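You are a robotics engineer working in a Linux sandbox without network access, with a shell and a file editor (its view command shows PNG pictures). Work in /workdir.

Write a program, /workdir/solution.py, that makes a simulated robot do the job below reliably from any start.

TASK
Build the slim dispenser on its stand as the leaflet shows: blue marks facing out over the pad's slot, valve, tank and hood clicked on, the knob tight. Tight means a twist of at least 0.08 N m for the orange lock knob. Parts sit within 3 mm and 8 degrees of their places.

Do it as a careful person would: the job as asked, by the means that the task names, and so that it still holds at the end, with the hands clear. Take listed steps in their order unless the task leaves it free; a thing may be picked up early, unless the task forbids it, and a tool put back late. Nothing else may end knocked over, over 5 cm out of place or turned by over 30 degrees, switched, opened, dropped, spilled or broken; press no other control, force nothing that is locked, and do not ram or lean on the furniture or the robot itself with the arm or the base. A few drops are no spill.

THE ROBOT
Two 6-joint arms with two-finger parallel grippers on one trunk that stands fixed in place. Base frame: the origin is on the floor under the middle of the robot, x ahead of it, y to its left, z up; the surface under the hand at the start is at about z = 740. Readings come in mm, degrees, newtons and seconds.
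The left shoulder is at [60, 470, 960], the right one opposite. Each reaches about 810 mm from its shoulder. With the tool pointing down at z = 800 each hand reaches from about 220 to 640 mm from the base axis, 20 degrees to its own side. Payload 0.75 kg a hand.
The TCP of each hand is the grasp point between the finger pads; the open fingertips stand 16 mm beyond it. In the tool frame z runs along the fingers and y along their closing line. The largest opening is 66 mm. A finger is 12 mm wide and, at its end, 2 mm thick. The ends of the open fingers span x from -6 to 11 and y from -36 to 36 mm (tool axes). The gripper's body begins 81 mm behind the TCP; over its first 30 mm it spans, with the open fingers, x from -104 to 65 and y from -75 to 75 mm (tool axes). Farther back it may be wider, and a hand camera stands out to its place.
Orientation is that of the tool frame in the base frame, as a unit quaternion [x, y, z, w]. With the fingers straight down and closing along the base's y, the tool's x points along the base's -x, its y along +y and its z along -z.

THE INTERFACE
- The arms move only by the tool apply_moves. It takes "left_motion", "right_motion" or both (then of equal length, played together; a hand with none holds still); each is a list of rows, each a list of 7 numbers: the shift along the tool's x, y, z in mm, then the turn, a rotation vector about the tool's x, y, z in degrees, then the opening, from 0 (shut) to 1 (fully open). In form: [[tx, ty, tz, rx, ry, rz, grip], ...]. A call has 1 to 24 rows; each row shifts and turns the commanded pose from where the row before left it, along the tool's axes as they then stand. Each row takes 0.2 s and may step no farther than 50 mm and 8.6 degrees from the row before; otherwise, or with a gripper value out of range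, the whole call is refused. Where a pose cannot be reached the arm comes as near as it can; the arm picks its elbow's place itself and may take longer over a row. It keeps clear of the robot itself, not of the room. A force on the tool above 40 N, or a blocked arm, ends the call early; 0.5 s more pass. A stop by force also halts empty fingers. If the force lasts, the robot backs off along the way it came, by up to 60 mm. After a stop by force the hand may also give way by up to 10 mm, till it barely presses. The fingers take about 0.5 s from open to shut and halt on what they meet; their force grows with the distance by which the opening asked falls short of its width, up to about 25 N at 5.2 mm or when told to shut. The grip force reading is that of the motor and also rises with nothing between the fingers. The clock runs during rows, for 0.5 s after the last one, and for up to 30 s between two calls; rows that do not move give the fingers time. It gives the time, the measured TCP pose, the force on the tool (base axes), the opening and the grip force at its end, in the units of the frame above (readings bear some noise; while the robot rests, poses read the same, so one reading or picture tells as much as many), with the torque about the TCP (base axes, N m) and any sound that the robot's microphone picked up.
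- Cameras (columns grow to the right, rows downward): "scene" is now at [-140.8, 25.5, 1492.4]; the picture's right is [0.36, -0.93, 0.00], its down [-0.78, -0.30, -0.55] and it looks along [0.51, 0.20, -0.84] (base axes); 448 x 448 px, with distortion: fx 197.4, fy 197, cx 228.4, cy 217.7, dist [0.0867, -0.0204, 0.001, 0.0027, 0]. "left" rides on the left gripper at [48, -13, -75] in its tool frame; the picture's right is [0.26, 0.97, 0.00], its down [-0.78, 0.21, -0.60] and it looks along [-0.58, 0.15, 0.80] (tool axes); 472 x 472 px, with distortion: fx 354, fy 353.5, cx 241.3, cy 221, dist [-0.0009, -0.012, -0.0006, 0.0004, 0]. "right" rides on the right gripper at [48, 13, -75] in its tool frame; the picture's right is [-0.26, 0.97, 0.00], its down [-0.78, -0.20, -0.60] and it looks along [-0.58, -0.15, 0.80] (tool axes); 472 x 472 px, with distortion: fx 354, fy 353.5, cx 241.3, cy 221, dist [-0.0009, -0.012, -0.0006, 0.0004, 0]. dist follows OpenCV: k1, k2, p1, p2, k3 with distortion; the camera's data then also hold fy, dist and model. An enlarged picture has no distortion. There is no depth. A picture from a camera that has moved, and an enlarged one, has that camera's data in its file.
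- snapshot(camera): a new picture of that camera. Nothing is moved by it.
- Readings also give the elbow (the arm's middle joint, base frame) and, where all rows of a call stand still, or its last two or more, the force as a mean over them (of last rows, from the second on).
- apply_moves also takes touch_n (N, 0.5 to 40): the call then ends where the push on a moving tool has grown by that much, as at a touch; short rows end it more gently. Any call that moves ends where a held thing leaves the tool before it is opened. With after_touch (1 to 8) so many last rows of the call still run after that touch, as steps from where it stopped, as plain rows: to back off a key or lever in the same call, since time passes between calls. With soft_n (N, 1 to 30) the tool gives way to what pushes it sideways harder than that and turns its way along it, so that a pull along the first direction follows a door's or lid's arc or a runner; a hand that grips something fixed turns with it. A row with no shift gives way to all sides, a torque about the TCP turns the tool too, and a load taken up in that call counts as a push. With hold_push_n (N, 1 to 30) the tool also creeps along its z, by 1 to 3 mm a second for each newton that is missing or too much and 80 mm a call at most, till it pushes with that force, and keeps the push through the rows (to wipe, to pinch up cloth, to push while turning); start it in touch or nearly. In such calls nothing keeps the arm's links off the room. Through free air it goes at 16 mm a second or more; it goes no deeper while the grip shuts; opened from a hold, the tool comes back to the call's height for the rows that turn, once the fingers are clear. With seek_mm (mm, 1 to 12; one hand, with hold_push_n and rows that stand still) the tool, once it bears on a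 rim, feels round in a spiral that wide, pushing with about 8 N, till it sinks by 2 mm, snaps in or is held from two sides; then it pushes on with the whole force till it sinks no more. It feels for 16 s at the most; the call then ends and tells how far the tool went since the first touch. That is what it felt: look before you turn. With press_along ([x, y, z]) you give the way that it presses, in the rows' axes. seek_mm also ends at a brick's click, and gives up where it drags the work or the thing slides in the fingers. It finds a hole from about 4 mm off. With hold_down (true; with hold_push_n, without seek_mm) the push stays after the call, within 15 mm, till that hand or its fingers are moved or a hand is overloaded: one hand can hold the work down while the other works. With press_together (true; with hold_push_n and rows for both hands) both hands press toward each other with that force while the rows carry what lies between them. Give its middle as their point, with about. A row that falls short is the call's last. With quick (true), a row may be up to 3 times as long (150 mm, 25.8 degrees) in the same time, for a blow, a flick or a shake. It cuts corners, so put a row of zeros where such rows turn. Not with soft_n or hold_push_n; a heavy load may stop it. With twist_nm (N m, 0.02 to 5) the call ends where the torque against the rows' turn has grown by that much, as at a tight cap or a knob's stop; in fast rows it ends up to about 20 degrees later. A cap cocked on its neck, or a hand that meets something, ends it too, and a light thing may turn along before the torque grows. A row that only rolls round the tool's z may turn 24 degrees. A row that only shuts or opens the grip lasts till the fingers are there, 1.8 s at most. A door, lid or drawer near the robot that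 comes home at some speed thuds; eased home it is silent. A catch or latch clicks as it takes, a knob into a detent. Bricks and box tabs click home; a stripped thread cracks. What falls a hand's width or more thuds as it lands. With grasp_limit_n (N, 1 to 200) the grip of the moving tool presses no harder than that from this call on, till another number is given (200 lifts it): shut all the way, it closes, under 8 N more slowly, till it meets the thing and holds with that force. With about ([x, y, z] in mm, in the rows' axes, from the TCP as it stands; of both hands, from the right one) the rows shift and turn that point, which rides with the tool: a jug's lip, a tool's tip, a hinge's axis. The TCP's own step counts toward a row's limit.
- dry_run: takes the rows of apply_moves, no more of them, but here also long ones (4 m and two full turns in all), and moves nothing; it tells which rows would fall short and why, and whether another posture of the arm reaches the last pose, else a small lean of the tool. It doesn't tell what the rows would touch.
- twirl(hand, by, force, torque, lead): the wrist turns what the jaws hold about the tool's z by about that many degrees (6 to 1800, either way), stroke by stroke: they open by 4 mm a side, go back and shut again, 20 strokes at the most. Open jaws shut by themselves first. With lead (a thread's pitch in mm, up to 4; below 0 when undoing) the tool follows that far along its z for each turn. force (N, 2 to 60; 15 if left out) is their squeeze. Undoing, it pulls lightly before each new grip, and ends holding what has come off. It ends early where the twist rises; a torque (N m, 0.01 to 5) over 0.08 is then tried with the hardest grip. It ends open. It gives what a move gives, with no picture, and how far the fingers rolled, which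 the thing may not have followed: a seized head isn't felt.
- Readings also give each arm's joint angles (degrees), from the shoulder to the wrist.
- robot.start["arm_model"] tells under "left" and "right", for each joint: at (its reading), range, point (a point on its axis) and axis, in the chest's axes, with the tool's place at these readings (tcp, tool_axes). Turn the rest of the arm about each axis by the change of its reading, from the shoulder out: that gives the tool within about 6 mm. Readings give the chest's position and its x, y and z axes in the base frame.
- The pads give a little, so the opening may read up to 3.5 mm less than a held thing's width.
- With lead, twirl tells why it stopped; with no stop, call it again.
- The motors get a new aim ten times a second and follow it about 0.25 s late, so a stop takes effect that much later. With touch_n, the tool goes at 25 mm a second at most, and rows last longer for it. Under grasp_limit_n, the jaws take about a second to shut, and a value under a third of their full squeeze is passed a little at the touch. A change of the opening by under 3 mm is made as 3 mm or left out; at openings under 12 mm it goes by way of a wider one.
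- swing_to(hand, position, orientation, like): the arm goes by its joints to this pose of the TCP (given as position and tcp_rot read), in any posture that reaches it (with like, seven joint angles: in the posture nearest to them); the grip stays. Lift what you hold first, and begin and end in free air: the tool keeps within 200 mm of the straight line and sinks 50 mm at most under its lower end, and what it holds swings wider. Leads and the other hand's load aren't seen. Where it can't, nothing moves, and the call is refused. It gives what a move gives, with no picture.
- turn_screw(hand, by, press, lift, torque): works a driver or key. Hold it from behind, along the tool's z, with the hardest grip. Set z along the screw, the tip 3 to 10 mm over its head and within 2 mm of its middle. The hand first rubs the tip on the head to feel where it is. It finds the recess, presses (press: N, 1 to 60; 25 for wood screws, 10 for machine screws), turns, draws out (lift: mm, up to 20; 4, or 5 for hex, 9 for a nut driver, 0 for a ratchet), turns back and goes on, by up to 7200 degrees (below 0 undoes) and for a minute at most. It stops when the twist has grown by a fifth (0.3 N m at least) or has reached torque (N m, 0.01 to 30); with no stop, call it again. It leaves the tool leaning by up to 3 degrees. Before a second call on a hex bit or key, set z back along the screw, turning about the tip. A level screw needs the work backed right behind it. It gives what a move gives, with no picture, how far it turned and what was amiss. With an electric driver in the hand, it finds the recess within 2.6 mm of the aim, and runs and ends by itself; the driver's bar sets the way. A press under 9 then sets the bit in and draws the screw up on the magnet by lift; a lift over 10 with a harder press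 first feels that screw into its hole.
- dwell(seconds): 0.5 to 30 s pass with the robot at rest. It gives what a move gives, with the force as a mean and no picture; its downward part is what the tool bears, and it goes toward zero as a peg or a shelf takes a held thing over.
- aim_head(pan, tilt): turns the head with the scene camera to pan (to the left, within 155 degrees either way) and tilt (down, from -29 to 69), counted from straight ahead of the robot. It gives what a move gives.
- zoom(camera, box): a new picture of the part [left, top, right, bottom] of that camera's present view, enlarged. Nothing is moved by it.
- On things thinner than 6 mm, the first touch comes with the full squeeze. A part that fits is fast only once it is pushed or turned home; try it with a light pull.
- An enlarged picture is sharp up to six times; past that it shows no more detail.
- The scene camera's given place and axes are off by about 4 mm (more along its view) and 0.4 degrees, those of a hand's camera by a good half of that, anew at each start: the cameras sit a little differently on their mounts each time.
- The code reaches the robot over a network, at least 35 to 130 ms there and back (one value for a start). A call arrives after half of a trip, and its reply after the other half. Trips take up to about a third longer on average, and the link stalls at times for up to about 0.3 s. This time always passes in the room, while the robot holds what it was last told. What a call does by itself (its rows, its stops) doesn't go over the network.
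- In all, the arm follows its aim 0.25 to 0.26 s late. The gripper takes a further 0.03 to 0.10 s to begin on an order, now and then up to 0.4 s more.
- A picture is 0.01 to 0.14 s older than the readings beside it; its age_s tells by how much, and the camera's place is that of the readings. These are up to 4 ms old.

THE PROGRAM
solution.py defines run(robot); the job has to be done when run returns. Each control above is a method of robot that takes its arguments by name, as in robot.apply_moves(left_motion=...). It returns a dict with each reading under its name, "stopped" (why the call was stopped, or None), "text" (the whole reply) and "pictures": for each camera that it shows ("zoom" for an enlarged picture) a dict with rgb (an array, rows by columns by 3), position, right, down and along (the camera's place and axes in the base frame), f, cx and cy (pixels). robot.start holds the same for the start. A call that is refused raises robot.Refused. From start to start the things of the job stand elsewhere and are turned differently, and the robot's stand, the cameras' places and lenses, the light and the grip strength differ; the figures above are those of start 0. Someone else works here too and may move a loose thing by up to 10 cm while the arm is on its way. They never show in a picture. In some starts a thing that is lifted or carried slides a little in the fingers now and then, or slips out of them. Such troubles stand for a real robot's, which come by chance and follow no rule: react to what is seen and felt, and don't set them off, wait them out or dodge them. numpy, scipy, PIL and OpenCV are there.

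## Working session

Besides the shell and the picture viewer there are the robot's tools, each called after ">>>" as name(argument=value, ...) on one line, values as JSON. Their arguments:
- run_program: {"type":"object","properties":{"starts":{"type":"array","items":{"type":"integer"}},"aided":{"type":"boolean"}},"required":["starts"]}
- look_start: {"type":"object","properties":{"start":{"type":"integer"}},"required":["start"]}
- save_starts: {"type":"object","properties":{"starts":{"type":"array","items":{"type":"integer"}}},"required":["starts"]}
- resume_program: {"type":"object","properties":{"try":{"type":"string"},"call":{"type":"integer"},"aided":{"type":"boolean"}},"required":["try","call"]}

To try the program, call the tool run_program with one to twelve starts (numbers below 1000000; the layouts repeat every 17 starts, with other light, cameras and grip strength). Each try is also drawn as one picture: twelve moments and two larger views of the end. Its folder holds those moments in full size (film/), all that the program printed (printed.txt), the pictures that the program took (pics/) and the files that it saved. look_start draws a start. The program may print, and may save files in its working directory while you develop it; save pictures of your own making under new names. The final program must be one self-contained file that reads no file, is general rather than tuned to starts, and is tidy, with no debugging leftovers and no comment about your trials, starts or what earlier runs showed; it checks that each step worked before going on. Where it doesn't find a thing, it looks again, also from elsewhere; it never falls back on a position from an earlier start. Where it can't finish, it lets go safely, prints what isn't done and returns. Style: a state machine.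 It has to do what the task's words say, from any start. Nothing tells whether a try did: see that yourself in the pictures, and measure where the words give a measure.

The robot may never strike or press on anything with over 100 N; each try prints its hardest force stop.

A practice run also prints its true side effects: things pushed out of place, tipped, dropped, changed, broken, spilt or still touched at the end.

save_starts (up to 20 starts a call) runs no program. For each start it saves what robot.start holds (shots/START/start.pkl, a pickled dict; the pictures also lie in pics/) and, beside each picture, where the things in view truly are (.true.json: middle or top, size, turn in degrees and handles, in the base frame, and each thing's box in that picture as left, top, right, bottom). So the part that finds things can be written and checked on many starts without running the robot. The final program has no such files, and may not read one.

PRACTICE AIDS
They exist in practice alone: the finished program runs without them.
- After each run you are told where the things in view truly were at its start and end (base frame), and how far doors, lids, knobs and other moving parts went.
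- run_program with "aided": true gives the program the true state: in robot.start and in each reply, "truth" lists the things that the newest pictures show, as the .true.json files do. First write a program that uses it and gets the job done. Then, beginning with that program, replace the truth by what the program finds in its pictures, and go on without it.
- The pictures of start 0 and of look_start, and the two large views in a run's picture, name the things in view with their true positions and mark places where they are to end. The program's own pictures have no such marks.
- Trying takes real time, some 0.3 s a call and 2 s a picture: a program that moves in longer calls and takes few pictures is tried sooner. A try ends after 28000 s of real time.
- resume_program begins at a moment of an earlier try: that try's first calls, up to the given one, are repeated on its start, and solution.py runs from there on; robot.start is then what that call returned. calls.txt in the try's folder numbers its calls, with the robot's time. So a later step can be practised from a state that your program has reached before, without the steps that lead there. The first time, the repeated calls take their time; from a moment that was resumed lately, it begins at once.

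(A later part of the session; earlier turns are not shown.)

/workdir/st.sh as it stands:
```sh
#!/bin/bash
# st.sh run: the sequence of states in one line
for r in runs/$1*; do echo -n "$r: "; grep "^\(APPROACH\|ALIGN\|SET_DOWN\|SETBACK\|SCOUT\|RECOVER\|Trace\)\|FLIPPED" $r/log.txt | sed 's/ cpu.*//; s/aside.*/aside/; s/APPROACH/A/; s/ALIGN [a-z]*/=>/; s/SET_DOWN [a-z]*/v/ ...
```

>>> run_program(starts=[92,94,95,96,97,98,99,100,101,102,103,110], aided=true)

```text
start 92: the program ran to its end; ended at 1014 s after 723 calls; force stops 0; side effects: none; picture: runs/066_start92/film.png
truly, at the start (base frame, mm): white nozzle middle [455.0, -85.0, 760.0], turned 122.0 degrees; blue pump middle [375.0, -50.0, 784.0], turned -90.0 degrees; grey push pad middle [485.0, -5.0, 775.0], turned -90.0 degrees; yellow strainer middle [508.0, 449.0, 758.0], turned -174.0 degrees; red valve middle [375.0, -100.0, 776.0], turned -90.0 degrees; dispenser tank body middle [367.0, 116.0, 768.0], turned -81.0 degrees; tank hood middle [349.0, 324.0, 757.0], turned -92.0 degrees; orange lock knob middle [290.0, 260.0, 747.0], turned -54.0 degrees; dispenser leaflet middle [657.0, 171.0, 873.0], turned -92.0 degrees
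truly, at the end (base frame, mm): grey push pad middle [429.0, 140.0, 807.0], turned -90.0 degrees; dispenser tank body middle [470.0, 140.0, 852.0], turned -91.0 degrees; tank hood middle [470.0, 140.0, 935.0], turned 89.0 degrees; orange lock knob middle [470.0, 140.0, 950.0], turned 89.0 degrees; blue cartridge middle [450.0, 620.0, 772.0], turned -90.0 degrees; chrome push cap middle [490.0, 790.0, 861.0], turned -90.0 degrees
truly, parts that move: light switch rocker turns from -7 (shut) to 7 (open) degrees: 7 at the start, 7 to 7 on the way, 7 at the end
The dispenser is built.
snaps 6 pops 3 unheard 0 twists [0.17, 0.16] strokes 16 2

start 94: the program ran to its end; ended at 1204 s after 950 calls; force stops 0; side effects: none; picture: runs/066_start94/film.png
truly, at the start (base frame, mm): white nozzle middle [439.0, -43.0, 760.0], turned -172.0 degrees; blue pump middle [375.0, -150.0, 784.0], turned -90.0 degrees; grey push pad middle [485.0, -105.0, 775.0], turned -90.0 degrees; yellow strainer middle [313.0, -133.0, 758.0], turned -160.0 degrees; red valve middle [375.0, -200.0, 776.0], turned -90.0 degrees; dispenser tank body middle [320.0, 21.0, 768.0], turned -67.0 degrees; tank hood middle [427.0, 175.0, 757.0], turned 107.0 degrees; orange lock knob middle [347.0, 181.0, 747.0], turned 20.0 degrees; dispenser leaflet middle [654.0, -47.0, 873.0], turned -88.0 degrees; blue cartridge middle [450.0, 520.0, 772.0], turned -90.0 degrees
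truly, at the end (base frame, mm): grey push pad middle [429.0, 40.0, 807.0], turned -90.0 degrees; dispenser tank body middle [470.0, 40.0, 852.0], turned -91.0 degrees; tank hood middle [470.0, 40.0, 935.0], turned 88.0 degrees; orange lock knob middle [470.0, 40.0, 950.0], turned -89.0 degrees; blue cartridge middle [450.0, 520.0, 772.0], turned -90.0 degrees; chrome push cap middle [490.0, 690.0, 861.0], turned -90.0 degrees
truly, parts that move: light switch rocker turns from -7 (shut) to 7 (open) degrees: 7 at the start, 7 to 7 on the way, 7 at the end
The dispenser is built.
snaps 5 pops 2 unheard 0 twists [0.14, 0.15, 0.12, 0.14, 0.1, 0.15] strokes 22 20

start 95: the program ran to its end; ended at 1600 s after 1000 calls; force stops 0; side effects: none; picture: runs/066_start95/film.png
truly, at the start (base frame, mm): white nozzle middle [342.0, -18.0, 749.0], turned -72.0 degrees; blue pump middle [325.0, -200.0, 784.0], turned -90.0 degrees; grey push pad middle [435.0, -155.0, 775.0], turned -90.0 degrees; yellow strainer middle [303.0, -2.0, 758.0], turned -166.0 degrees; red valve middle [325.0, -250.0, 776.0], turned -90.0 degrees; dispenser tank body middle [429.0, 86.0, 768.0], turned 3.0 degrees; tank hood middle [327.0, 317.0, 757.0], turned -164.0 degrees; orange lock knob middle [320.0, 105.0, 747.0], turned 150.0 degrees; dispenser leaflet middle [621.0, -13.0, 873.0], turned -90.0 degrees; light switch rocker middle [785.0, -150.0, 1193.0], turned to 7.0 degrees (shut -7.0, open 7.0); blue cartridge middle [400.0, 470.0, 772.0], turned -90.0 degrees
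truly, at the end (base frame, mm): white nozzle middle [421.0, -10.0, 782.0], turned 99.0 degrees; grey push pad middle [379.0, -10.0, 807.0], turned -90.0 degrees; yellow strainer middle [420.0, -10.0, 919.0], turned -44.0 degrees; dispenser tank body middle [420.0, -10.0, 852.0], turned -91.0 degrees; tank hood middle [420.0, -10.0, 935.0], turned -91.0 degrees; orange lock knob middle [420.0, -10.0, 950.0], turned 61.0 degrees; chrome push cap middle [440.0, 640.0, 861.0], turned -90.0 degrees; blue cartridge middle [400.0, 470.0, 772.0], turned -90.0 degrees; push tap leaflet middle [639.0, 640.0, 873.0], turned -90.0 degrees
truly, parts that move: light switch rocker turns from -7 (shut) to 7 (open) degrees: 7 at the start, 7 to 7 on the way, 7 at the end
The dispenser is built.
snaps 4 pops 1 unheard 0 twists [0.14, 0.1, 0.12, 0.16] strokes 20 4
SETBACKS | approach:the nozzle is not where it was | approach:the nozzle is not where it was | slid nozzle 0.54>0.64 1mm | lift:the tank slipped | approach:the tank is not where it was | carry:the hood does not show in the fingers | lift:the hood does not show in the fingers

start 96: the program ran to its end; ended at 1209 s after 868 calls; force stops 0; side effects: none; picture: runs/066_start96/film.png
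truly, at the start (base frame, mm): white nozzle middle [545.0, -143.0, 760.0], turned 88.0 degrees; blue pump middle [375.0, -250.0, 784.0], turned -90.0 degrees; grey push pad middle [485.0, -205.0, 775.0], turned -90.0 degrees; yellow strainer middle [405.0, -155.0, 758.0], turned -65.0 degrees; red valve middle [375.0, -300.0, 776.0], turned -90.0 degrees; dispenser tank body middle [341.0, 50.0, 768.0], turned -78.0 degrees; tank hood middle [573.0, 224.0, 757.0], turned 52.0 degrees; orange lock knob middle [477.0, 91.0, 747.0], turned -106.0 degrees; dispenser leaflet middle [689.0, -60.0, 873.0], turned -90.0 degrees; blue cartridge middle [450.0, 420.0, 772.0], turned -90.0 degrees
truly, at the end (base frame, mm): grey push pad middle [429.0, -60.0, 807.0], turned -90.0 degrees; dispenser tank body middle [470.0, -60.0, 852.0], turned -91.0 degrees; tank hood middle [470.0, -60.0, 935.0], turned -91.0 degrees; orange lock knob middle [470.0, -60.0, 950.0], turned -47.0 degrees; chrome push cap middle [490.0, 590.0, 861.0], turned -90.0 degrees; blue cartridge middle [450.0, 420.0, 772.0], turned -90.0 degrees
truly, parts that move: light switch rocker turns from -7 (shut) to 7 (open) degrees: 7 at the start, 7 to 7 on the way, 7 at the end
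The dispenser is built.
snaps 4 pops 1 unheard 0 twists [0.06, 0.11, 0.14, 0.12, 0.17] strokes 21 5
SETBACKS | align:the cameras disagree about the pad | grasp:the hood is not where it was

start 97: the program ran to its end; ended at 1209 s after 895 calls; force stops 0; side effects: none; picture: runs/066_start97/film.png
truly, at the start (base frame, mm): white nozzle middle [385.0, 29.0, 760.0], turned -54.0 degrees; blue pump middle [375.0, -100.0, 784.0], turned -90.0 degrees; grey push pad middle [485.0, -55.0, 775.0], turned -90.0 degrees; yellow strainer middle [293.0, 82.0, 758.0], turned -106.0 degrees; red valve middle [375.0, -150.0, 776.0], turned -90.0 degrees; dispenser tank body middle [467.0, 187.0, 768.0], turned 12.0 degrees; tank hood middle [325.0, 230.0, 757.0], turned -51.0 degrees; orange lock knob middle [448.0, 282.0, 747.0], turned -150.0 degrees; dispenser leaflet middle [695.0, 79.0, 873.0], turned -89.0 degrees
truly, at the end (base frame, mm): white nozzle middle [470.0, 90.0, 782.0], turned -170.0 degrees; grey push pad middle [428.0, 91.0, 807.0], turned -90.0 degrees; dispenser tank body middle [470.0, 90.0, 852.0], turned -91.0 degrees; tank hood middle [470.0, 90.0, 935.0], turned -91.0 degrees; orange lock knob middle [470.0, 90.0, 950.0], turned -36.0 degrees; blue cartridge middle [450.0, 570.0, 772.0], turned -90.0 degrees; chrome push cap middle [490.0, 740.0, 861.0], turned -90.0 degrees
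truly, parts that move: light switch rocker turns from -7 (shut) to 7 (open) degrees: 7 at the start, 7 to 7 on the way, 7 at the end
The dispenser is built.
snaps 5 pops 2 unheard 0 twists [0.12, 0.12, 0.11, 0.16, 0.19] strokes 18 5
SETBACKS | carry:the tank faces the wrong way

start 98: the program ran to its end; ended at 1140 s after 854 calls; force stops 0; side effects: none; picture: runs/066_start98/film.png
truly, at the start (base frame, mm): white nozzle middle [401.0, 98.0, 760.0], turned 37.0 degrees; blue pump middle [375.0, -250.0, 784.0], turned -90.0 degrees; grey push pad middle [485.0, -205.0, 775.0], turned -90.0 degrees; yellow strainer middle [327.0, 112.0, 758.0], turned 143.0 degrees; red valve middle [375.0, -300.0, 776.0], turned -90.0 degrees; dispenser tank body middle [509.0, 171.0, 768.0], turned -54.0 degrees; tank hood middle [324.0, 209.0, 757.0], turned 133.0 degrees; orange lock knob middle [496.0, 45.0, 747.0], turned 81.0 degrees; dispenser leaflet middle [689.0, -60.0, 873.0], turned -90.0 degrees; light switch rocker middle [835.0, -200.0, 1193.0], turned to 7.0 degrees (shut -7.0, open 7.0)
truly, at the end (base frame, mm): white nozzle middle [470.0, -60.0, 782.0], turned -9.0 degrees; grey push pad middle [427.0, -60.0, 808.0], turned -90.0 degrees; yellow strainer middle [470.0, -60.0, 919.0], turned 76.0 degrees; dispenser tank body middle [470.0, -60.0, 852.0], turned -90.0 degrees; tank hood middle [470.0, -60.0, 935.0], turned 90.0 degrees; orange lock knob middle [470.0, -60.0, 950.0], turned 133.0 degrees; chrome push cap middle [490.0, 590.0, 861.0], turned -90.0 degrees; blue cartridge middle [450.0, 420.0, 772.0], turned -90.0 degrees
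truly, parts that move: light switch rocker turns from -7 (shut) to 7 (open) degrees: 7 at the start, 7 to 7 on the way, 7 at the end
The dispenser is built.
snaps 6 pops 3 unheard 0 twists [0.07, 0.1, 0.11, 0.14, 0.16, 0.16] strokes 21 6

start 99: the program ran to its end; ended at 1368 s after 1217 calls; force stops 0; side effects: none; picture: runs/066_start99/film.png
truly, at the start (base frame, mm): white nozzle middle [383.0, 85.0, 760.0], turned -67.0 degrees; blue pump middle [375.0, -150.0, 784.0], turned -90.0 degrees; grey push pad middle [485.0, -105.0, 775.0], turned -90.0 degrees; yellow strainer middle [376.0, 188.0, 758.0], turned 66.0 degrees; red valve middle [375.0, -200.0, 776.0], turned -90.0 degrees; dispenser tank body middle [501.0, 142.0, 768.0], turned 159.0 degrees; tank hood middle [426.0, 355.0, 757.0], turned 118.0 degrees; orange lock knob middle [480.0, 260.0, 747.0], turned 73.0 degrees; dispenser leaflet middle [689.0, 40.0, 873.0], turned -90.0 degrees
truly, at the end (base frame, mm): white nozzle middle [470.0, 39.0, 782.0], turned -169.0 degrees; grey push pad middle [429.0, 40.0, 807.0], turned -90.0 degrees; yellow strainer middle [471.0, 40.0, 919.0], turned -29.0 degrees; dispenser tank body middle [470.0, 40.0, 852.0], turned -91.0 degrees; tank hood middle [470.0, 40.0, 935.0], turned 90.0 degrees; orange lock knob middle [470.0, 40.0, 950.0], turned 171.0 degrees; blue cartridge middle [450.0, 520.0, 772.0], turned -90.0 degrees; chrome push cap middle [490.0, 690.0, 861.0], turned -90.0 degrees
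truly, parts that move: light switch rocker turns from -7 (shut) to 7 (open) degrees: 7 at the start, 7 to 7 on the way, 7 at the end
The dispenser is built.
snaps 4 pops 1 unheard 0 twists [0.09, 0.09, 0.07, 0.14, 0.16, 0.16] strokes 21 6
SETBACKS | insert:the hood does not go in

start 100: the program ran to its end; ended at 781 s after 528 calls; force stops 0; side effects: none; picture: runs/066_start100/film.png
truly, at the start (base frame, mm): white nozzle middle [420.0, -96.0, 760.0], turned 105.0 degrees; blue pump middle [375.0, -150.0, 784.0], turned -90.0 degrees; grey push pad middle [485.0, -105.0, 775.0], turned -90.0 degrees; yellow strainer middle [370.0, 196.0, 758.0], turned -91.0 degrees; red valve middle [375.0, -200.0, 776.0], turned -90.0 degrees; dispenser tank body middle [332.0, 41.0, 768.0], turned 60.0 degrees; tank hood middle [663.0, 275.0, 757.0], turned 18.0 degrees; orange lock knob middle [453.0, 245.0, 747.0], turned -69.0 degrees; dispenser leaflet middle [668.0, -1.0, 873.0], turned -86.0 degrees
truly, at the end (base frame, mm): blue pump middle [469.0, 39.0, 812.0], turned -36.0 degrees; grey push pad middle [485.0, -105.0, 775.0], turned -90.0 degrees; yellow strainer middle [370.0, 196.0, 758.0], turned -91.0 degrees; red valve middle [375.0, -200.0, 776.0], turned -90.0 degrees; dispenser tank body middle [332.0, 41.0, 768.0], turned 60.0 degrees; tank hood middle [663.0, 275.0, 757.0], turned 18.0 degrees; orange lock knob middle [453.0, 245.0, 747.0], turned -69.0 degrees; blue cartridge middle [450.0, 520.0, 772.0], turned -90.0 degrees; chrome push cap middle [490.0, 690.0, 861.0], turned -90.0 degrees
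truly, parts that move: light switch rocker turns from -7 (shut) to 7 (open) degrees: 7 at the start, 7 to 7 on the way, 7 at the end
Not fitted: valve, tank, pad, strainer, hood, knob; the valve is nowhere to be seen.
snaps 0 pops 0 unheard 0 twists [] strokes 0 0
SETBACKS | scout:the valve is nowhere to be seen | scout:the valve is nowhere to be seen | scout:the valve is nowhere to be seen | scout:the valve is nowhere to be seen | scout:the valve is nowhere to be seen | scout:the valve is nowhere to be seen | scout:the valve is nowhere to be seen | scout:the valve is nowhere to be seen | scout:the valve is nowhere to be seen | scout:the valve is nowhere to be seen

start 101: the program ran to its end; ended at 536 s after 415 calls; force stops 0; side effects: none; picture: runs/066_start101/film.png
truly, at the start (base frame, mm): white nozzle middle [315.0, -231.0, 760.0], turned -178.0 degrees; blue pump middle [375.0, -150.0, 784.0], turned -90.0 degrees; grey push pad middle [485.0, -105.0, 775.0], turned -90.0 degrees; yellow strainer middle [386.0, 269.0, 758.0], turned 108.0 degrees; red valve middle [375.0, -200.0, 776.0], turned -90.0 degrees; dispenser tank body middle [341.0, 92.0, 768.0], turned -71.0 degrees; tank hood middle [587.0, 337.0, 757.0], turned 4.0 degrees; orange lock knob middle [448.0, 133.0, 747.0], turned 141.0 degrees; dispenser leaflet middle [659.0, 33.0, 873.0], turned -98.0 degrees
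truly, at the end (base frame, mm): grey push pad middle [398.0, -21.0, 763.0], turned -99.0 degrees; yellow strainer middle [386.0, 269.0, 758.0], turned 108.0 degrees; dispenser tank body middle [470.0, 40.0, 852.0], turned -90.0 degrees; tank hood middle [587.0, 337.0, 757.0], turned 4.0 degrees; orange lock knob middle [448.0, 133.0, 747.0], turned 141.0 degrees; blue cartridge middle [450.0, 520.0, 772.0], turned -90.0 degrees; chrome push cap middle [490.0, 690.0, 861.0], turned -90.0 degrees
truly, parts that move: light switch rocker turns from -7 (shut) to 7 (open) degrees: 7 at the start, 7 to 7 on the way, 7 at the end
Not fitted: pad, strainer, hood, knob; no hand can take the pad.
snaps 2 pops 0 unheard 0 twists [] strokes 0 0
SETBACKS | grasp:the tank is not where it was | approach:the tank is not where it was | carry:the pad slipped | plan:no hand can take the pad | plan:no hand can take the pad | plan:no hand can take the pad | plan:no hand can take the pad | plan:no hand can take the pad | plan:no hand can take the pad | plan:no hand can take the pad | plan:no hand can take the pad | plan:no hand can take the pad

start 102: the program ran to its end; ended at 1238 s after 910 calls; force stops 0; side effects: none; picture: runs/066_start102/film.png
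truly, at the start (base frame, mm): white nozzle middle [514.0, 60.0, 760.0], turned 84.0 degrees; blue pump middle [325.0, -100.0, 784.0], turned -90.0 degrees; grey push pad middle [435.0, -55.0, 775.0], turned -90.0 degrees; yellow strainer middle [294.0, 137.0, 758.0], turned -11.0 degrees; red valve middle [325.0, -150.0, 776.0], turned -90.0 degrees; dispenser tank body middle [354.0, 383.0, 768.0], turned -151.0 degrees; tank hood middle [439.0, 263.0, 757.0], turned 47.0 degrees; orange lock knob middle [500.0, 157.0, 747.0], turned 177.0 degrees; dispenser leaflet middle [639.0, 90.0, 873.0], turned -90.0 degrees
truly, at the end (base frame, mm): grey push pad middle [379.0, 90.0, 807.0], turned -90.0 degrees; dispenser tank body middle [420.0, 90.0, 852.0], turned -91.0 degrees; tank hood middle [420.0, 90.0, 935.0], turned -91.0 degrees; orange lock knob middle [420.0, 90.0, 950.0], turned 170.0 degrees; blue cartridge middle [400.0, 570.0, 772.0], turned -90.0 degrees; chrome push cap middle [440.0, 740.0, 861.0], turned -90.0 degrees
truly, parts that move: light switch rocker turns from -7 (shut) to 7 (open) degrees: 7 at the start, 7 to 7 on the way, 7 at the end
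The dispenser is built.
snaps 6 pops 3 unheard 0 twists [0.13, 0.1, 0.14, 0.18] strokes 17 4
SETBACKS | grasp:the fingers missed the tank | grasp:the fingers missed the tank | grasp:the fingers missed the tank | grasp:the fingers missed the tank | grasp:the fingers missed the tank | carry:the hood slipped | grasp:the knob is not where it was

start 103: the program ran to its end; ended at 1286 s after 1065 calls; force stops 0; side effects: none; picture: runs/066_start103/film.png
truly, at the start (base frame, mm): white nozzle middle [345.0, -232.0, 760.0], turned 177.0 degrees; blue pump middle [425.0, -200.0, 784.0], turned -90.0 degrees; grey push pad middle [535.0, -155.0, 775.0], turned -90.0 degrees; yellow strainer middle [549.0, -77.0, 758.0], turned -44.0 degrees; red valve middle [425.0, -250.0, 776.0], turned -90.0 degrees; dispenser tank body middle [422.0, 249.0, 768.0], turned 97.0 degrees; tank hood middle [537.0, 294.0, 757.0], turned 67.0 degrees; orange lock knob middle [393.0, 126.0, 747.0], turned -116.0 degrees; dispenser leaflet middle [695.0, 61.0, 873.0], turned -88.0 degrees
truly, at the end (base frame, mm): grey push pad middle [477.0, -10.0, 808.0], turned -90.0 degrees; yellow strainer middle [520.0, -10.0, 919.0], turned -96.0 degrees; dispenser tank body middle [520.0, -10.0, 852.0], turned -91.0 degrees; tank hood middle [520.0, -10.0, 935.0], turned 89.0 degrees; orange lock knob middle [520.0, -10.0, 950.0], turned -45.0 degrees; chrome push cap middle [540.0, 640.0, 861.0], turned -90.0 degrees; blue cartridge middle [500.0, 470.0, 772.0], turned -90.0 degrees
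truly, parts that move: light switch rocker turns from -7 (shut) to 7 (open) degrees: 7 at the start, 7 to 7 on the way, 7 at the end
The dispenser is built.
snaps 6 pops 3 unheard 0 twists [0.13, 0.12, 0.16, 0.13, 0.15] strokes 26 5
SETBACKS | carry:the tank slipped | insert:the hood does not go in

start 110: the program ran to its end; ended at 1177 s after 827 calls; force stops 0; side effects: none; picture: runs/066_start110/film.png
truly, at the start (base frame, mm): white nozzle middle [282.0, -152.0, 760.0], turned -146.0 degrees; blue pump middle [325.0, -100.0, 784.0], turned -90.0 degrees; grey push pad middle [435.0, -55.0, 775.0], turned -90.0 degrees; yellow strainer middle [302.0, 195.0, 758.0], turned 159.0 degrees; red valve middle [325.0, -150.0, 776.0], turned -90.0 degrees; dispenser tank body middle [292.0, 76.0, 768.0], turned -15.0 degrees; tank hood middle [461.0, 192.0, 757.0], turned -180.0 degrees; orange lock knob middle [400.0, 227.0, 747.0], turned -161.0 degrees; dispenser leaflet middle [628.0, 104.0, 873.0], turned -88.0 degrees
truly, at the end (base frame, mm): blue pump middle [421.0, 91.0, 812.0], turned -153.0 degrees; grey push pad middle [379.0, 90.0, 807.0], turned -90.0 degrees; yellow strainer middle [420.0, 91.0, 919.0], turned 149.0 degrees; dispenser tank body middle [420.0, 90.0, 852.0], turned -91.0 degrees; tank hood middle [420.0, 90.0, 935.0], turned -91.0 degrees; orange lock knob middle [420.0, 90.0, 950.0], turned -10.0 degrees; blue cartridge middle [400.0, 570.0, 772.0], turned -90.0 degrees; chrome push cap middle [440.0, 740.0, 861.0], turned -90.0 degrees
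truly, parts that move: light switch rocker turns from -7 (shut) to 7 (open) degrees: 7 at the start, 7 to 7 on the way, 7 at the end
The dispenser is built.
snaps 6 pops 3 unheard 0 twists [0.13, 0.14, 0.19, 0.24] strokes 16 4
SETBACKS | grasp:the fingers missed the nozzle | grasp:the fingers missed the tank | grasp:the fingers missed the tank
```

```bash
cd /workdir && cp -r src src_066 && ./st.sh 066_start100 | head -40; ls runs/066_start100 | head -30; ls runs/066_start100/ck
```

```text
runs/066_start100: A nozzle R 24 35 0.6;=> R 24.2 35 0.3;A pump R 28 35 0.3;=> R 28.0 35 0.2;SCOUT;SETBACK the valve is nowhere to be seen;RECOVER;SCOUT;SETBACK the valve is nowhere to be seen;RECOVER;SCOUT;SETBACK the valve is nowhere to be seen;RECOVER;SCOUT;SETBACK the valve is nowhere to be seen;RECOVER;SCOUT;SETBACK the valve is nowhere to be seen;RECOVER;SCOUT;SETBACK the valve is nowhere to be seen;RECOVER;SCOUT;SETBACK the valve is nowhere to be seen;RECOVER;SCOUT;SETBACK the valve is nowhere to be seen;RECOVER;SCOUT;SETBACK the valve is nowhere to be seen;RECOVER;SCOUT;SETBACK the valve is nowhere to be seen;RECOVER;
calls.txt
ck
film
film.png
fits.pkl
log.txt
pics
printed.txt
solution.py
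v001.jpg
v002.jpg
v003.jpg
v004.jpg
v005.jpg
v006.jpg
v007.jpg
v008.jpg
v009.jpg
v010.jpg
v011.jpg
v012.jpg
v013.jpg
v014.jpg
v015.jpg
v016.jpg
v017.jpg
v018.jpg
v019.jpg
v020.jpg
v021.jpg
0008_survey_nozzle.pkl
0018_approach_nozzle.pkl
0018_plan_nozzle.pkl
0032_carry_nozzle.pkl
0036_align_nozzle.pkl
0047_insert_nozzle.pkl
0064_verify_nozzle.pkl
0066_survey_pump.pkl
0074_approach_pump.pkl
0074_plan_pump.pkl
0088_carry_pump.pkl
0092_align_pump.pkl
0107_insert_pump.pkl
0116_verify_pump.pkl
0118_survey_valve.pkl
0126_scout_valve.pkl
0161_recover_valve.pkl
0161_survey_valve.pkl
0167_scout_valve.pkl
0201_recover_valve.pkl
0201_survey_valve.pkl
0207_scout_valve.pkl
0241_recover_valve.pkl
0241_survey_valve.pkl
0247_scout_valve.pkl
0281_recover_valve.pkl
0281_survey_valve.pkl
0287_scout_valve.pkl
0322_recover_valve.pkl
0322_survey_valve.pkl
0328_scout_valve.pkl
0362_recover_valve.pkl
0362_survey_valve.pkl
0368_scout_valve.pkl
0402_recover_valve.pkl
0402_survey_valve.pkl
0408_scout_valve.pkl
0442_recover_valve.pkl
0442_survey_valve.pkl
0448_scout_valve.pkl
0482_recover_valve.pkl
0482_survey_valve.pkl
0488_scout_valve.pkl
0522_recover_valve.pkl
0522_survey_valve.pkl
r0008_survey_nozzle.pkl
r0018_approach_nozzle.pkl
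r0018_plan_nozzle.pkl
r0032_carry_nozzle.pkl
r0036_align_nozzle.pkl
r0047_insert_nozzle.pkl
r0064_verify_nozzle.pkl
r0066_survey_pump.pkl
r0074_approach_pump.pkl
r0074_plan_pump.pkl
r0088_carry_pump.pkl
r0092_align_pump.pkl
r0107_insert_pump.pkl
r0116_verify_pump.pkl
r0118_survey_valve.pkl
r0126_scout_valve.pkl
r0161_recover_valve.pkl
r0161_survey_valve.pkl
r0167_scout_valve.pkl
r0201_recover_valve.pkl
r0201_survey_valve.pkl
r0207_scout_valve.pkl
r0241_recover_valve.pkl
r0241_survey_valve.pkl
r0247_scout_valve.pkl
r0281_recover_valve.pkl
r0281_survey_valve.pkl
r0287_scout_valve.pkl
r0322_recover_valve.pkl
r0322_survey_valve.pkl
r0328_scout_valve.pkl
r0362_recover_valve.pkl
r0362_survey_valve.pkl
r0368_scout_valve.pkl
r0402_recover_valve.pkl
r0402_survey_valve.pkl
r0408_scout_valve.pkl
r0442_recover_valve.pkl
r0442_survey_valve.pkl
r0448_scout_valve.pkl
r0482_recover_valve.pkl
r0482_survey_valve.pkl
r0488_scout_valve.pkl
r0522_recover_valve.pkl
r0522_survey_valve.pkl
```

```bash
cd /workdir && cat src/h_world.py
```

```text
# --------------------------------------------------------------------------- the bench as the robot knows it

SEEN = 0.45                             # a fit with this score confirms a thing where it was expected
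FOUND = 0.55                            # and with this one a thing that was searched for, or one that is easily mistaken
MISTAKABLE = ('stand', 'pad')
SLIDING = np.diag([7, 1, 7, 2, 8, 2]) ** 2              # how a part may shift between the pads, in the tool's axes
TRUNK = Solid((200, 700), 0, 828, (-28, 0))


class World:
    def __init__(self, robot):
        self.link, self.belief = Link(robot), Belief()
        self.hands = [Hand(self.link, self.belief, side) for side in ('left', 'right')]
        kinds = dict(FIXTURES, **PARTS, neighbour=NEIGHBOUR)
        self.things = {name: Thing(self.belief, name, kind) for name, kind in kinds.items()}
        self.stand = self.things['stand']
        self.head = self.outline = None

    def other(self, hand):
        return self.hands[hand is self.hands[0]]

    def known(self, without=()):
        return [thing for thing in self.things.values() if thing.found and thing not in without]

    def blockers(self, lens_frame, without=()):
        return [(thing.shape, thing.pose) for thing in self.known(without)] + [
            blocker for hand in self.hands for blocker in hand.blockers(lens_frame is hand.camera)]

    # ----------------------------------------------------------------------- looking

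    def doubt(self, thing, camera):
        """By how many mm a thing may lie off where a camera expects it."""
        return np.sqrt(np.linalg.eigvalsh(self.belief.between(thing, camera, thing.middle)[1][:3, :3])[-1])

    def match(self, view, frame, shape, blockers, doubt, guesses=()):
        """The best fit of a shape near to where its frame is believed to be, or to other guesses. It counts in its
        favour that much of the shape shows and in the right colours, and against it that it lies far off."""
        T, middle = frame.pose, apply(frame.pose, shape.middle)
        cover = 2 * self.belief.between(frame, view.frame, middle)[1] + doubt
        reach = 3 * np.sqrt(np.linalg.eigvalsh(cover[:3, :3])[-1])
        fits = [Fit(view, shape, guess, cover, T, blockers, (12, 8, 6, 4, 2, 2)) for guess in [T, *guesses]]
        for guess in [T, *guesses]:
            sight = apply(guess, shape.middle) - view.eye
            for _, ray in slide(view, shape, guess, reach, blockers, 3 if guess is T else 1):
                aside = np.linalg.norm(np.cross(ray, unit(apply(fits[0].pose, shape.middle) - view.eye))) * view.f
                if aside > 3 or guess is not T:
                    start = pose(ray * np.linalg.norm(sight) - sight) @ guess
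                    fits.append(Fit(view, shape, start, cover, T, blockers, (9, 6, 4, 3, 2, 2)))

        def evidence(fit):
            step = change(shape, T, fit.pose)
            support = (fit.edges * (0.3 + 0.7 * fit.paint) - 0.25) * np.sqrt(fit.share_seen + 0.01)
            return support - 0.004 * step @ np.linalg.solve(cover, step)

        return max(fits, key=evidence)

    def rematch(self, view, part, blockers, fit):
        """A better fit of a held part, if there is one that has it slid or tipped between the pads."""
        tool, ray = part.parent.pose, unit(part.middle - view.eye)
        ways = lever(part.middle - apply(tool, TIP)) @ np.kron(np.eye(2), tool[:3, :3])
        guesses = [changed(part.shape, part.pose, np.r_[ray * mm, 0, 0, 0] + ways[:, 4] * degrees)
                   for mm in (-6, 0, 6, 12, 18) for degrees in (-8, 0, 8)] + [raised(part.pose, -mm) for mm in range(3, 22, 3)]
        slid = self.match(view, part, part.shape, blockers, ways @ SLIDING @ ways.T, guesses)
        wanted = max(fit.likeness + 0.08 + 2 * max(fit.paint - slid.paint - 0.1, 0), FOUND)
        if slid.likeness < wanted or slid.share_seen < 0.6 * fit.share_seen:
            return fit
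        part.loosen(ways @ SLIDING @ ways.T, part.middle)
        return slid

    def observe(self, view, thing):
        """Measures a thing in a view. True where it shows, False where it is missing, None where one can't tell."""
        blockers = self.blockers(view.frame, [thing])
        trace = Trace(view, thing.shape, thing.pose, blockers)
        enough = 0.04 if self.doubt(thing, view.frame) < 2.5 else 0.15
        if trace.share_seen < enough or len(trace.points) < 18:
            return None
        fit = self.match(view, thing, thing.shape, blockers, spread(0.5, 0.5))
        in_hand = any(hand.held is thing and hand.camera is view.frame for hand in self.hands)
        if in_hand and fit.likeness < max(FOUND, thing.scores.get(view.frame, 0) - 0.1):
            fit = self.rematch(view, thing, blockers, fit)
        thing.scores[view.frame] = fit.likeness
        if fit.likeness < (FOUND if thing.name in MISTAKABLE else SEEN) or fit.share_seen < 0.8 * enough:
            missing = trace.share_seen > 0.5 or (in_hand and fit.likeness < 0.35)
            thing.misses += missing
            return False if missing else None
        thing.misses = 0
        self.belief.absorb(thing, view, thing.shape, fit)
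        self.check_way(view, thing, blockers, fit)
        return True

    def check_way(self, view, thing, blockers, fit):
        """Settles which way round a thing lies, where its outline leaves that open."""
        if thing.sure < 1 and thing.name in MARKS:
            self.check_mark(view, thing, blockers)
        if thing.sure < 1 and thing.name in WAISTS and view.frame is not self.head.frame:
            self.check_ends(view, thing, blockers, fit)

    def check_ends(self, view, thing, blockers, fit):
        """Turns the idea of a thing end for end where, over all close views so far, it fits better so."""
        starts = [fit.pose @ shift(z=2 * WAISTS[thing.name] + mm) @ spin(x=180) for mm in (-1.5, 0, 1.5)]
        other = max((Fit(view, thing.shape, T, spread(1.5, 3.0), blockers=blockers, reaches=(14, 10, 6, 4, 2, 2)) for T in starts), key=merit)
        if min(other.share_seen, fit.share_seen) > 0.5:
            thing.sure += 3 * (fit.likeness - other.likeness)
        if thing.sure < -0.1:
            thing.sure = -thing.sure
            thing.put(other.pose, spread(2.0, 2.0), thing.parent)

    def check_mark(self, view, thing, blockers):
        """Turns the idea of a thing round where its blue mark proves to be on the other side. Glare can hide a mark,
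        so one that has been seen is not doubted again."""
        blue, squarely = [], unit(thing.middle - view.eye) @ thing.pose[:3, 0] > 0.3
        for T in (thing.pose, thing.pose @ spin(z=180)):
            points = apply(T, MARKS[thing.name])
            uv = view.project(points)[0]
            seen = view.within(uv) & ~blocked(view.eye, points, blockers) & (unit(points[0] - view.eye) @ T[:3, 0] > 0.12)
            blue.append(agreement(view.colours(uv[seen]), 'blue', 1.0).mean() if seen.sum() > 4 else np.nan)
        thing.sure = float(blue[0] > 0.6 or blue[1] > 0.6)
        if (blue[0] < 0.1 and squarely) or blue[1] > 0.6:
            thing.put(thing.pose @ spin(z=180), spread(2.0, 2.0), thing.parent)

    def look(self, lens, things, focus=None):
        """Takes a picture of the things, or of the points in focus, and measures them in it, the best seen first."""
        for hand in self.hands:
            hand.drift()
        margin = 4 + 2.5 * max(self.doubt(thing, lens.frame) for thing in things)
        view = lens.view(np.concatenate([thing.corners for thing in things]) if focus is None else focus, margin)
        shown = {t: len(Trace(view, t.shape, t.pose, self.blockers(view.frame, [t]), 8.0).points) for t in things}
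        seen = {thing: self.observe(view, thing) for thing in sorted(things, key=shown.get, reverse=True)}
        return seen[things[0]]

    def gauge(self, hand):
        """Finds how the hand's camera sits, from where the fingers show in it."""
        wanted = 2
        for width, likeness in ((60, 0.75), (24, 0.75), (45, 0.7), (34, 0.65), (54, FOUND)):
            hand.arm.set_opening(width)
            shape = finger_shape(hand.width)
            view = hand.lens.view(apply(hand.pose, shape.points[shape.points[:, 2] > -22]), 8)
            guesses = [hand.pose @ pose(step) for step in product((-4, 4), repeat=3)]
            fit = self.match(view, hand.tool, shape, (), spread(0.5, 0.5), guesses)
            if fit.likeness > likeness:
                self.belief.absorb(hand.tool, view, shape, fit)
                wanted -= 1
            if not wanted:
                break

    # ----------------------------------------------------------------------- finding things

    def panorama(self, pan=6):
        """A sharp picture of the whole bench from the head."""
        if self.head is None:
            self.link.call('aim_head', pan=pan, tilt=48)
            picture = self.link.snapshot('scene')
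            frame = Frame(self.belief, camera_of(picture), None, np.diag([3, 3, 6, 0.35, 0.35, 0.35]) ** 2)
            self.head = Lens(self.link, 'scene', picture, frame)
        side = self.head.size // 5 + 1
        corners = [np.array([u, v]) * side + self.head.size // 2 for v in (-1, 0) for u in (-1.5, -0.5, 0.5)]
        return View(joined([self.link.zoom('scene', [*c, *(c + side)]) for c in corners]), self.head.frame)

    def inset(self, places):
        """How far places lie inside the stand's work place or, till the stand is found, inside the bench as it shows."""
        if self.stand.found:
            local = apply(inv(self.stand.pose), places)[..., :2]
            return np.minimum(local - WORK_PLACE[0], WORK_PLACE[1] - local).min(-1)
        along = np.roll(self.outline, -1, axis=0) - self.outline
        inward = along[:, ::-1] * (-1, 1) / np.linalg.norm(along, axis=1)[:, None]
        inward *= np.sign(np.einsum('ij,ij->i', self.outline.mean(0) - self.outline, inward))[:, None]
        inside = (places[..., :2] @ inward.T - np.einsum('ij,ij->i', self.outline, inward)).min(-1)
        return np.minimum(inside, 900 - np.hypot(places[..., 0], places[..., 1]))

    def adopt(self, view, thing, fit, shape=None):
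        """Starts a thing anew from a fit that a search gave."""
        if fit is None or merit(fit) < FOUND:
            return False
        thing.put(fit.pose, lying_cover(20.0, 15.0))
        thing.sure = 0.0
        self.belief.absorb(thing, view, shape or thing.shape, fit)
        self.check_way(view, thing, self.blockers(view.frame, [thing]), fit)
        return True

    def seek(self, view, thing, kind=None):
        """Searches a view for a thing on the free parts of the table that it sees steeply enough, in its usual rest first."""
        def vacant(places):
            steep = view.eye[2] - places[..., 2] > 0.45 * np.linalg.norm(places - view.eye, axis=-1)
            return steep & (np.minimum(self.inset(places), self.spare(places)) > 0)

        kind, blockers = kind or thing.kind, self.blockers(view.frame, [thing])
        fits = hunt(view, kind, kind.rests[:kind.usual], vacant, blockers)[:1]
        if not fits or merit(fits[0]) < CLEAR:
            fits += hunt(view, kind, kind.rests[kind.usual:], vacant, blockers)[:1]
        best = max(fits, key=merit, default=None)
        if self.adopt(view, thing, best, kind.shape) or best is None or merit(best) < 0.25:
            return thing.found
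        if self.adopt(view, thing, propped(view, kind.shape, best.pose, blockers), kind.shape):
            thing.loosen(spread(2.0, 2.0), thing.middle)
        return thing.found

    def seek_fixtures(self, view):
        if self.outline is None:
            self.outline = table_outline(view)
        if not self.stand.found:
            if not self.seek(view, self.stand):
                return
            self.things['neighbour'].put(self.stand.pose, spread(0, 0), self.stand)
        leaflet = self.things['leaflet']
        if not leaflet.found:
            starts = [self.stand.pose @ shift(200) @ spin(z=yaw) for yaw in range(-15, 16, 5)]
            fit = best_placed(view, leaflet.shape, starts, 130, self.blockers(view.frame), (20, 12, 7, 4, 2))
            if fit and fit.score > 0.3:
                leaflet.put(fit.pose, spread(0, 0), self.stand)
        for name, stored in STORED.items():
            fixture = self.things[name]
            if not fixture.found and self.seek(view, fixture, loaded(name)):
                for part, T in stored.items():
                    self.things[part].put(fixture.pose @ T, spread(0.5, 1.0), fixture)

    def seek_at(self, view, part, fixture, place):
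        """Looks for a part at a place of a fixture."""
        part.put(fixture.pose @ place, spread(2.5, 2.0), fixture)
        part.sure = 0.0
        fit = self.match(view, part, part.shape, self.blockers(view.frame, [part]), spread(0.5, 0.5))
        part.found = merit(fit) > FOUND
        if part.found:
            self.belief.absorb(part, view, part.shape, fit)
        return part.found

    def credible(self, lens, part):
        """Whether a find also shows clearly in a closer look, and lies where there is room for it."""
        if not self.look(lens, [part]) or part.scores[lens.frame] < FOUND:
            return False
        points = apply(part.pose, part.kind.surface)
        return part.parent is not None or min(self.spare(points, [part]).min(), self.inset(points).min()) > -4

    def search(self, view, names, due=None):
        """Checks these parts in a view and searches it for those that are not where they were. The one that is due
        may also be on its seat, and one that is kept in a rack may still be there."""
        self.seek_fixtures(view)
        parts = sorted((self.things[name] for name in names), key=lambda part: -part.shape.radius)
        for part in parts:
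            part.found = part.found and self.observe(view, part) is not False
        for part in parts:
            places = [(self.stand, part.kind.seat)] * (part is due) + [
                (self.things[name], stored[part.name]) for name, stored in STORED.items() if part.name in stored]
            if self.stand.found and not part.found and not any(self.seek_at(view, part, *place) for place in places if place[0].found):
                self.seek(view, part)

    # ----------------------------------------------------------------------- keeping clear

    def spare(self, points, without=(), needs=0.0):
        """The room that each point has to spare from the things on the bench, counted up to 50 mm."""
        flat = points.reshape(-1, 3)
        least = np.full(len(flat), 50.0) + needs
        for thing in self.known(without):
            near = np.nonzero(np.linalg.norm(flat - thing.middle, axis=1) < thing.shape.radius + least + 5)[0]
            for solid in thing.kind.solids if len(near) else ():
                least[near] = np.minimum(least[near], solid.distance(thing.pose, flat[near]))
        return (least - needs).reshape(points.shape[:-1])

    def clearance(self, hand, q, width, without=(), load=np.zeros((0, 3)), other_at=None):
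        """Room to spare round an arm in a posture, with a load given as points in the tool's frame."""
        T = hand.at(q)
        points, needs = gripper_points(width)
        centres, radii = hand.spheres(q)
        points, needs = np.r_[apply(T, np.r_[points, load]), centres[5:12]], np.r_[needs, np.zeros(len(load)), radii[5:12]]
        spare = min(self.spare(points, without, needs).min(), (points[:, 2] - needs).min() - TABLE)
        other = self.other(hand)
        far_centres, far_radii = other.spheres(other.q if other_at is None else other_at)
        apart = (np.linalg.norm(centres[:, None] - far_centres, axis=2) - radii[:, None] - far_radii).min() - 15
        base = apply(T, gripper_points(width)[0]) - hand.chain.shoulder
        own = np.hypot(np.hypot(base[:, 0], base[:, 1]), np.maximum(base[:, 2], 0)).min() - 125
        return min(spare, apart, own, (TRUNK.distance(np.eye(4), points) - needs).min())

    def room(self, hand):
        """Room to spare round an arm and its load where they are."""
        return self.clearance(hand, hand.q, hand.width, [hand.held], hand.load())

    def route(self, hand, goal):
        """Postures that lead to the goal, by the shortest of the ways with ample room, or else with less."""
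        start, without, load = hand.q, [hand.held], hand.load()
        ends = [(hand.at(q)[:3, 3], self.clearance(hand, q, hand.width, without, load)) for q in (start, goal)]

        def passable(a, b, room, leeway):
            shares = np.linspace(0, 1, 2 * len(hand.arm.sweep(a, b, 50.0)) + 1)[1:]
            for share in sorted(shares, key=lambda s: s * 7 % 1):
                q = a + share * (b - a)
                wanted = min([room] + [spare - leeway + 0.15 * np.linalg.norm(hand.at(q)[:3, 3] - at) for at, spare in ends])
                if self.clearance(hand, q, hand.width, without, load) < wanted:
                    return False
            return True

        def over(q):
            T = hand.at(q)
            inward = unit((hand.chain.shoulder - T[:3, 3]) * (1, 1, 0))
            lifted = [hand.posture(pose(inward * back + UP * up) @ T) for up in (40, 90, 150, 230, 300) for back in (0, 0.4 * up, up)]
            return [q] + [p for p in lifted + [hand.posture(backed(T, 60))] if p is not None]

        def length(postures):
            return sum(np.abs((b - a) * (1, 1.5, 1, 0.2, 0.3, 0.1)).sum() for a, b in zip(postures, postures[1:]))

        ways = sorted(([start, a, *via, b, goal] for a in over(start) for b in over(goal) for via in ([], [hand.home])), key=length)
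        for room, leeway in ((18, 1.5), (10, 3), (4, 6)):
            legs = {}
            for way in ways:
                pairs = [(a, b) for a, b in zip(way, way[1:]) if a is not b]
                for a, b in sorted(pairs, key=lambda pair: (legs.get((id(pair[0]), id(pair[1])), True), length(pair))):
                    if (id(a), id(b)) not in legs:
                        legs[id(a), id(b)] = passable(a, b, room, leeway)
                    if not legs[id(a), id(b)]:
                        break
                else:
                    return [b for _, b in pairs]
        raise Setback('no clear way for the %s arm' % hand.side)

    def travel(self, hand, T, check=None):
        goal = hand.posture(T)
        if goal is None:
            raise Setback('a pose lies out of reach')
        hand.swing(self.route(hand, goal), check)

    def park(self, hand):
        if np.abs(hand.q - hand.home).max() > 8:
            hand.swing(self.route(hand, hand.home))
```

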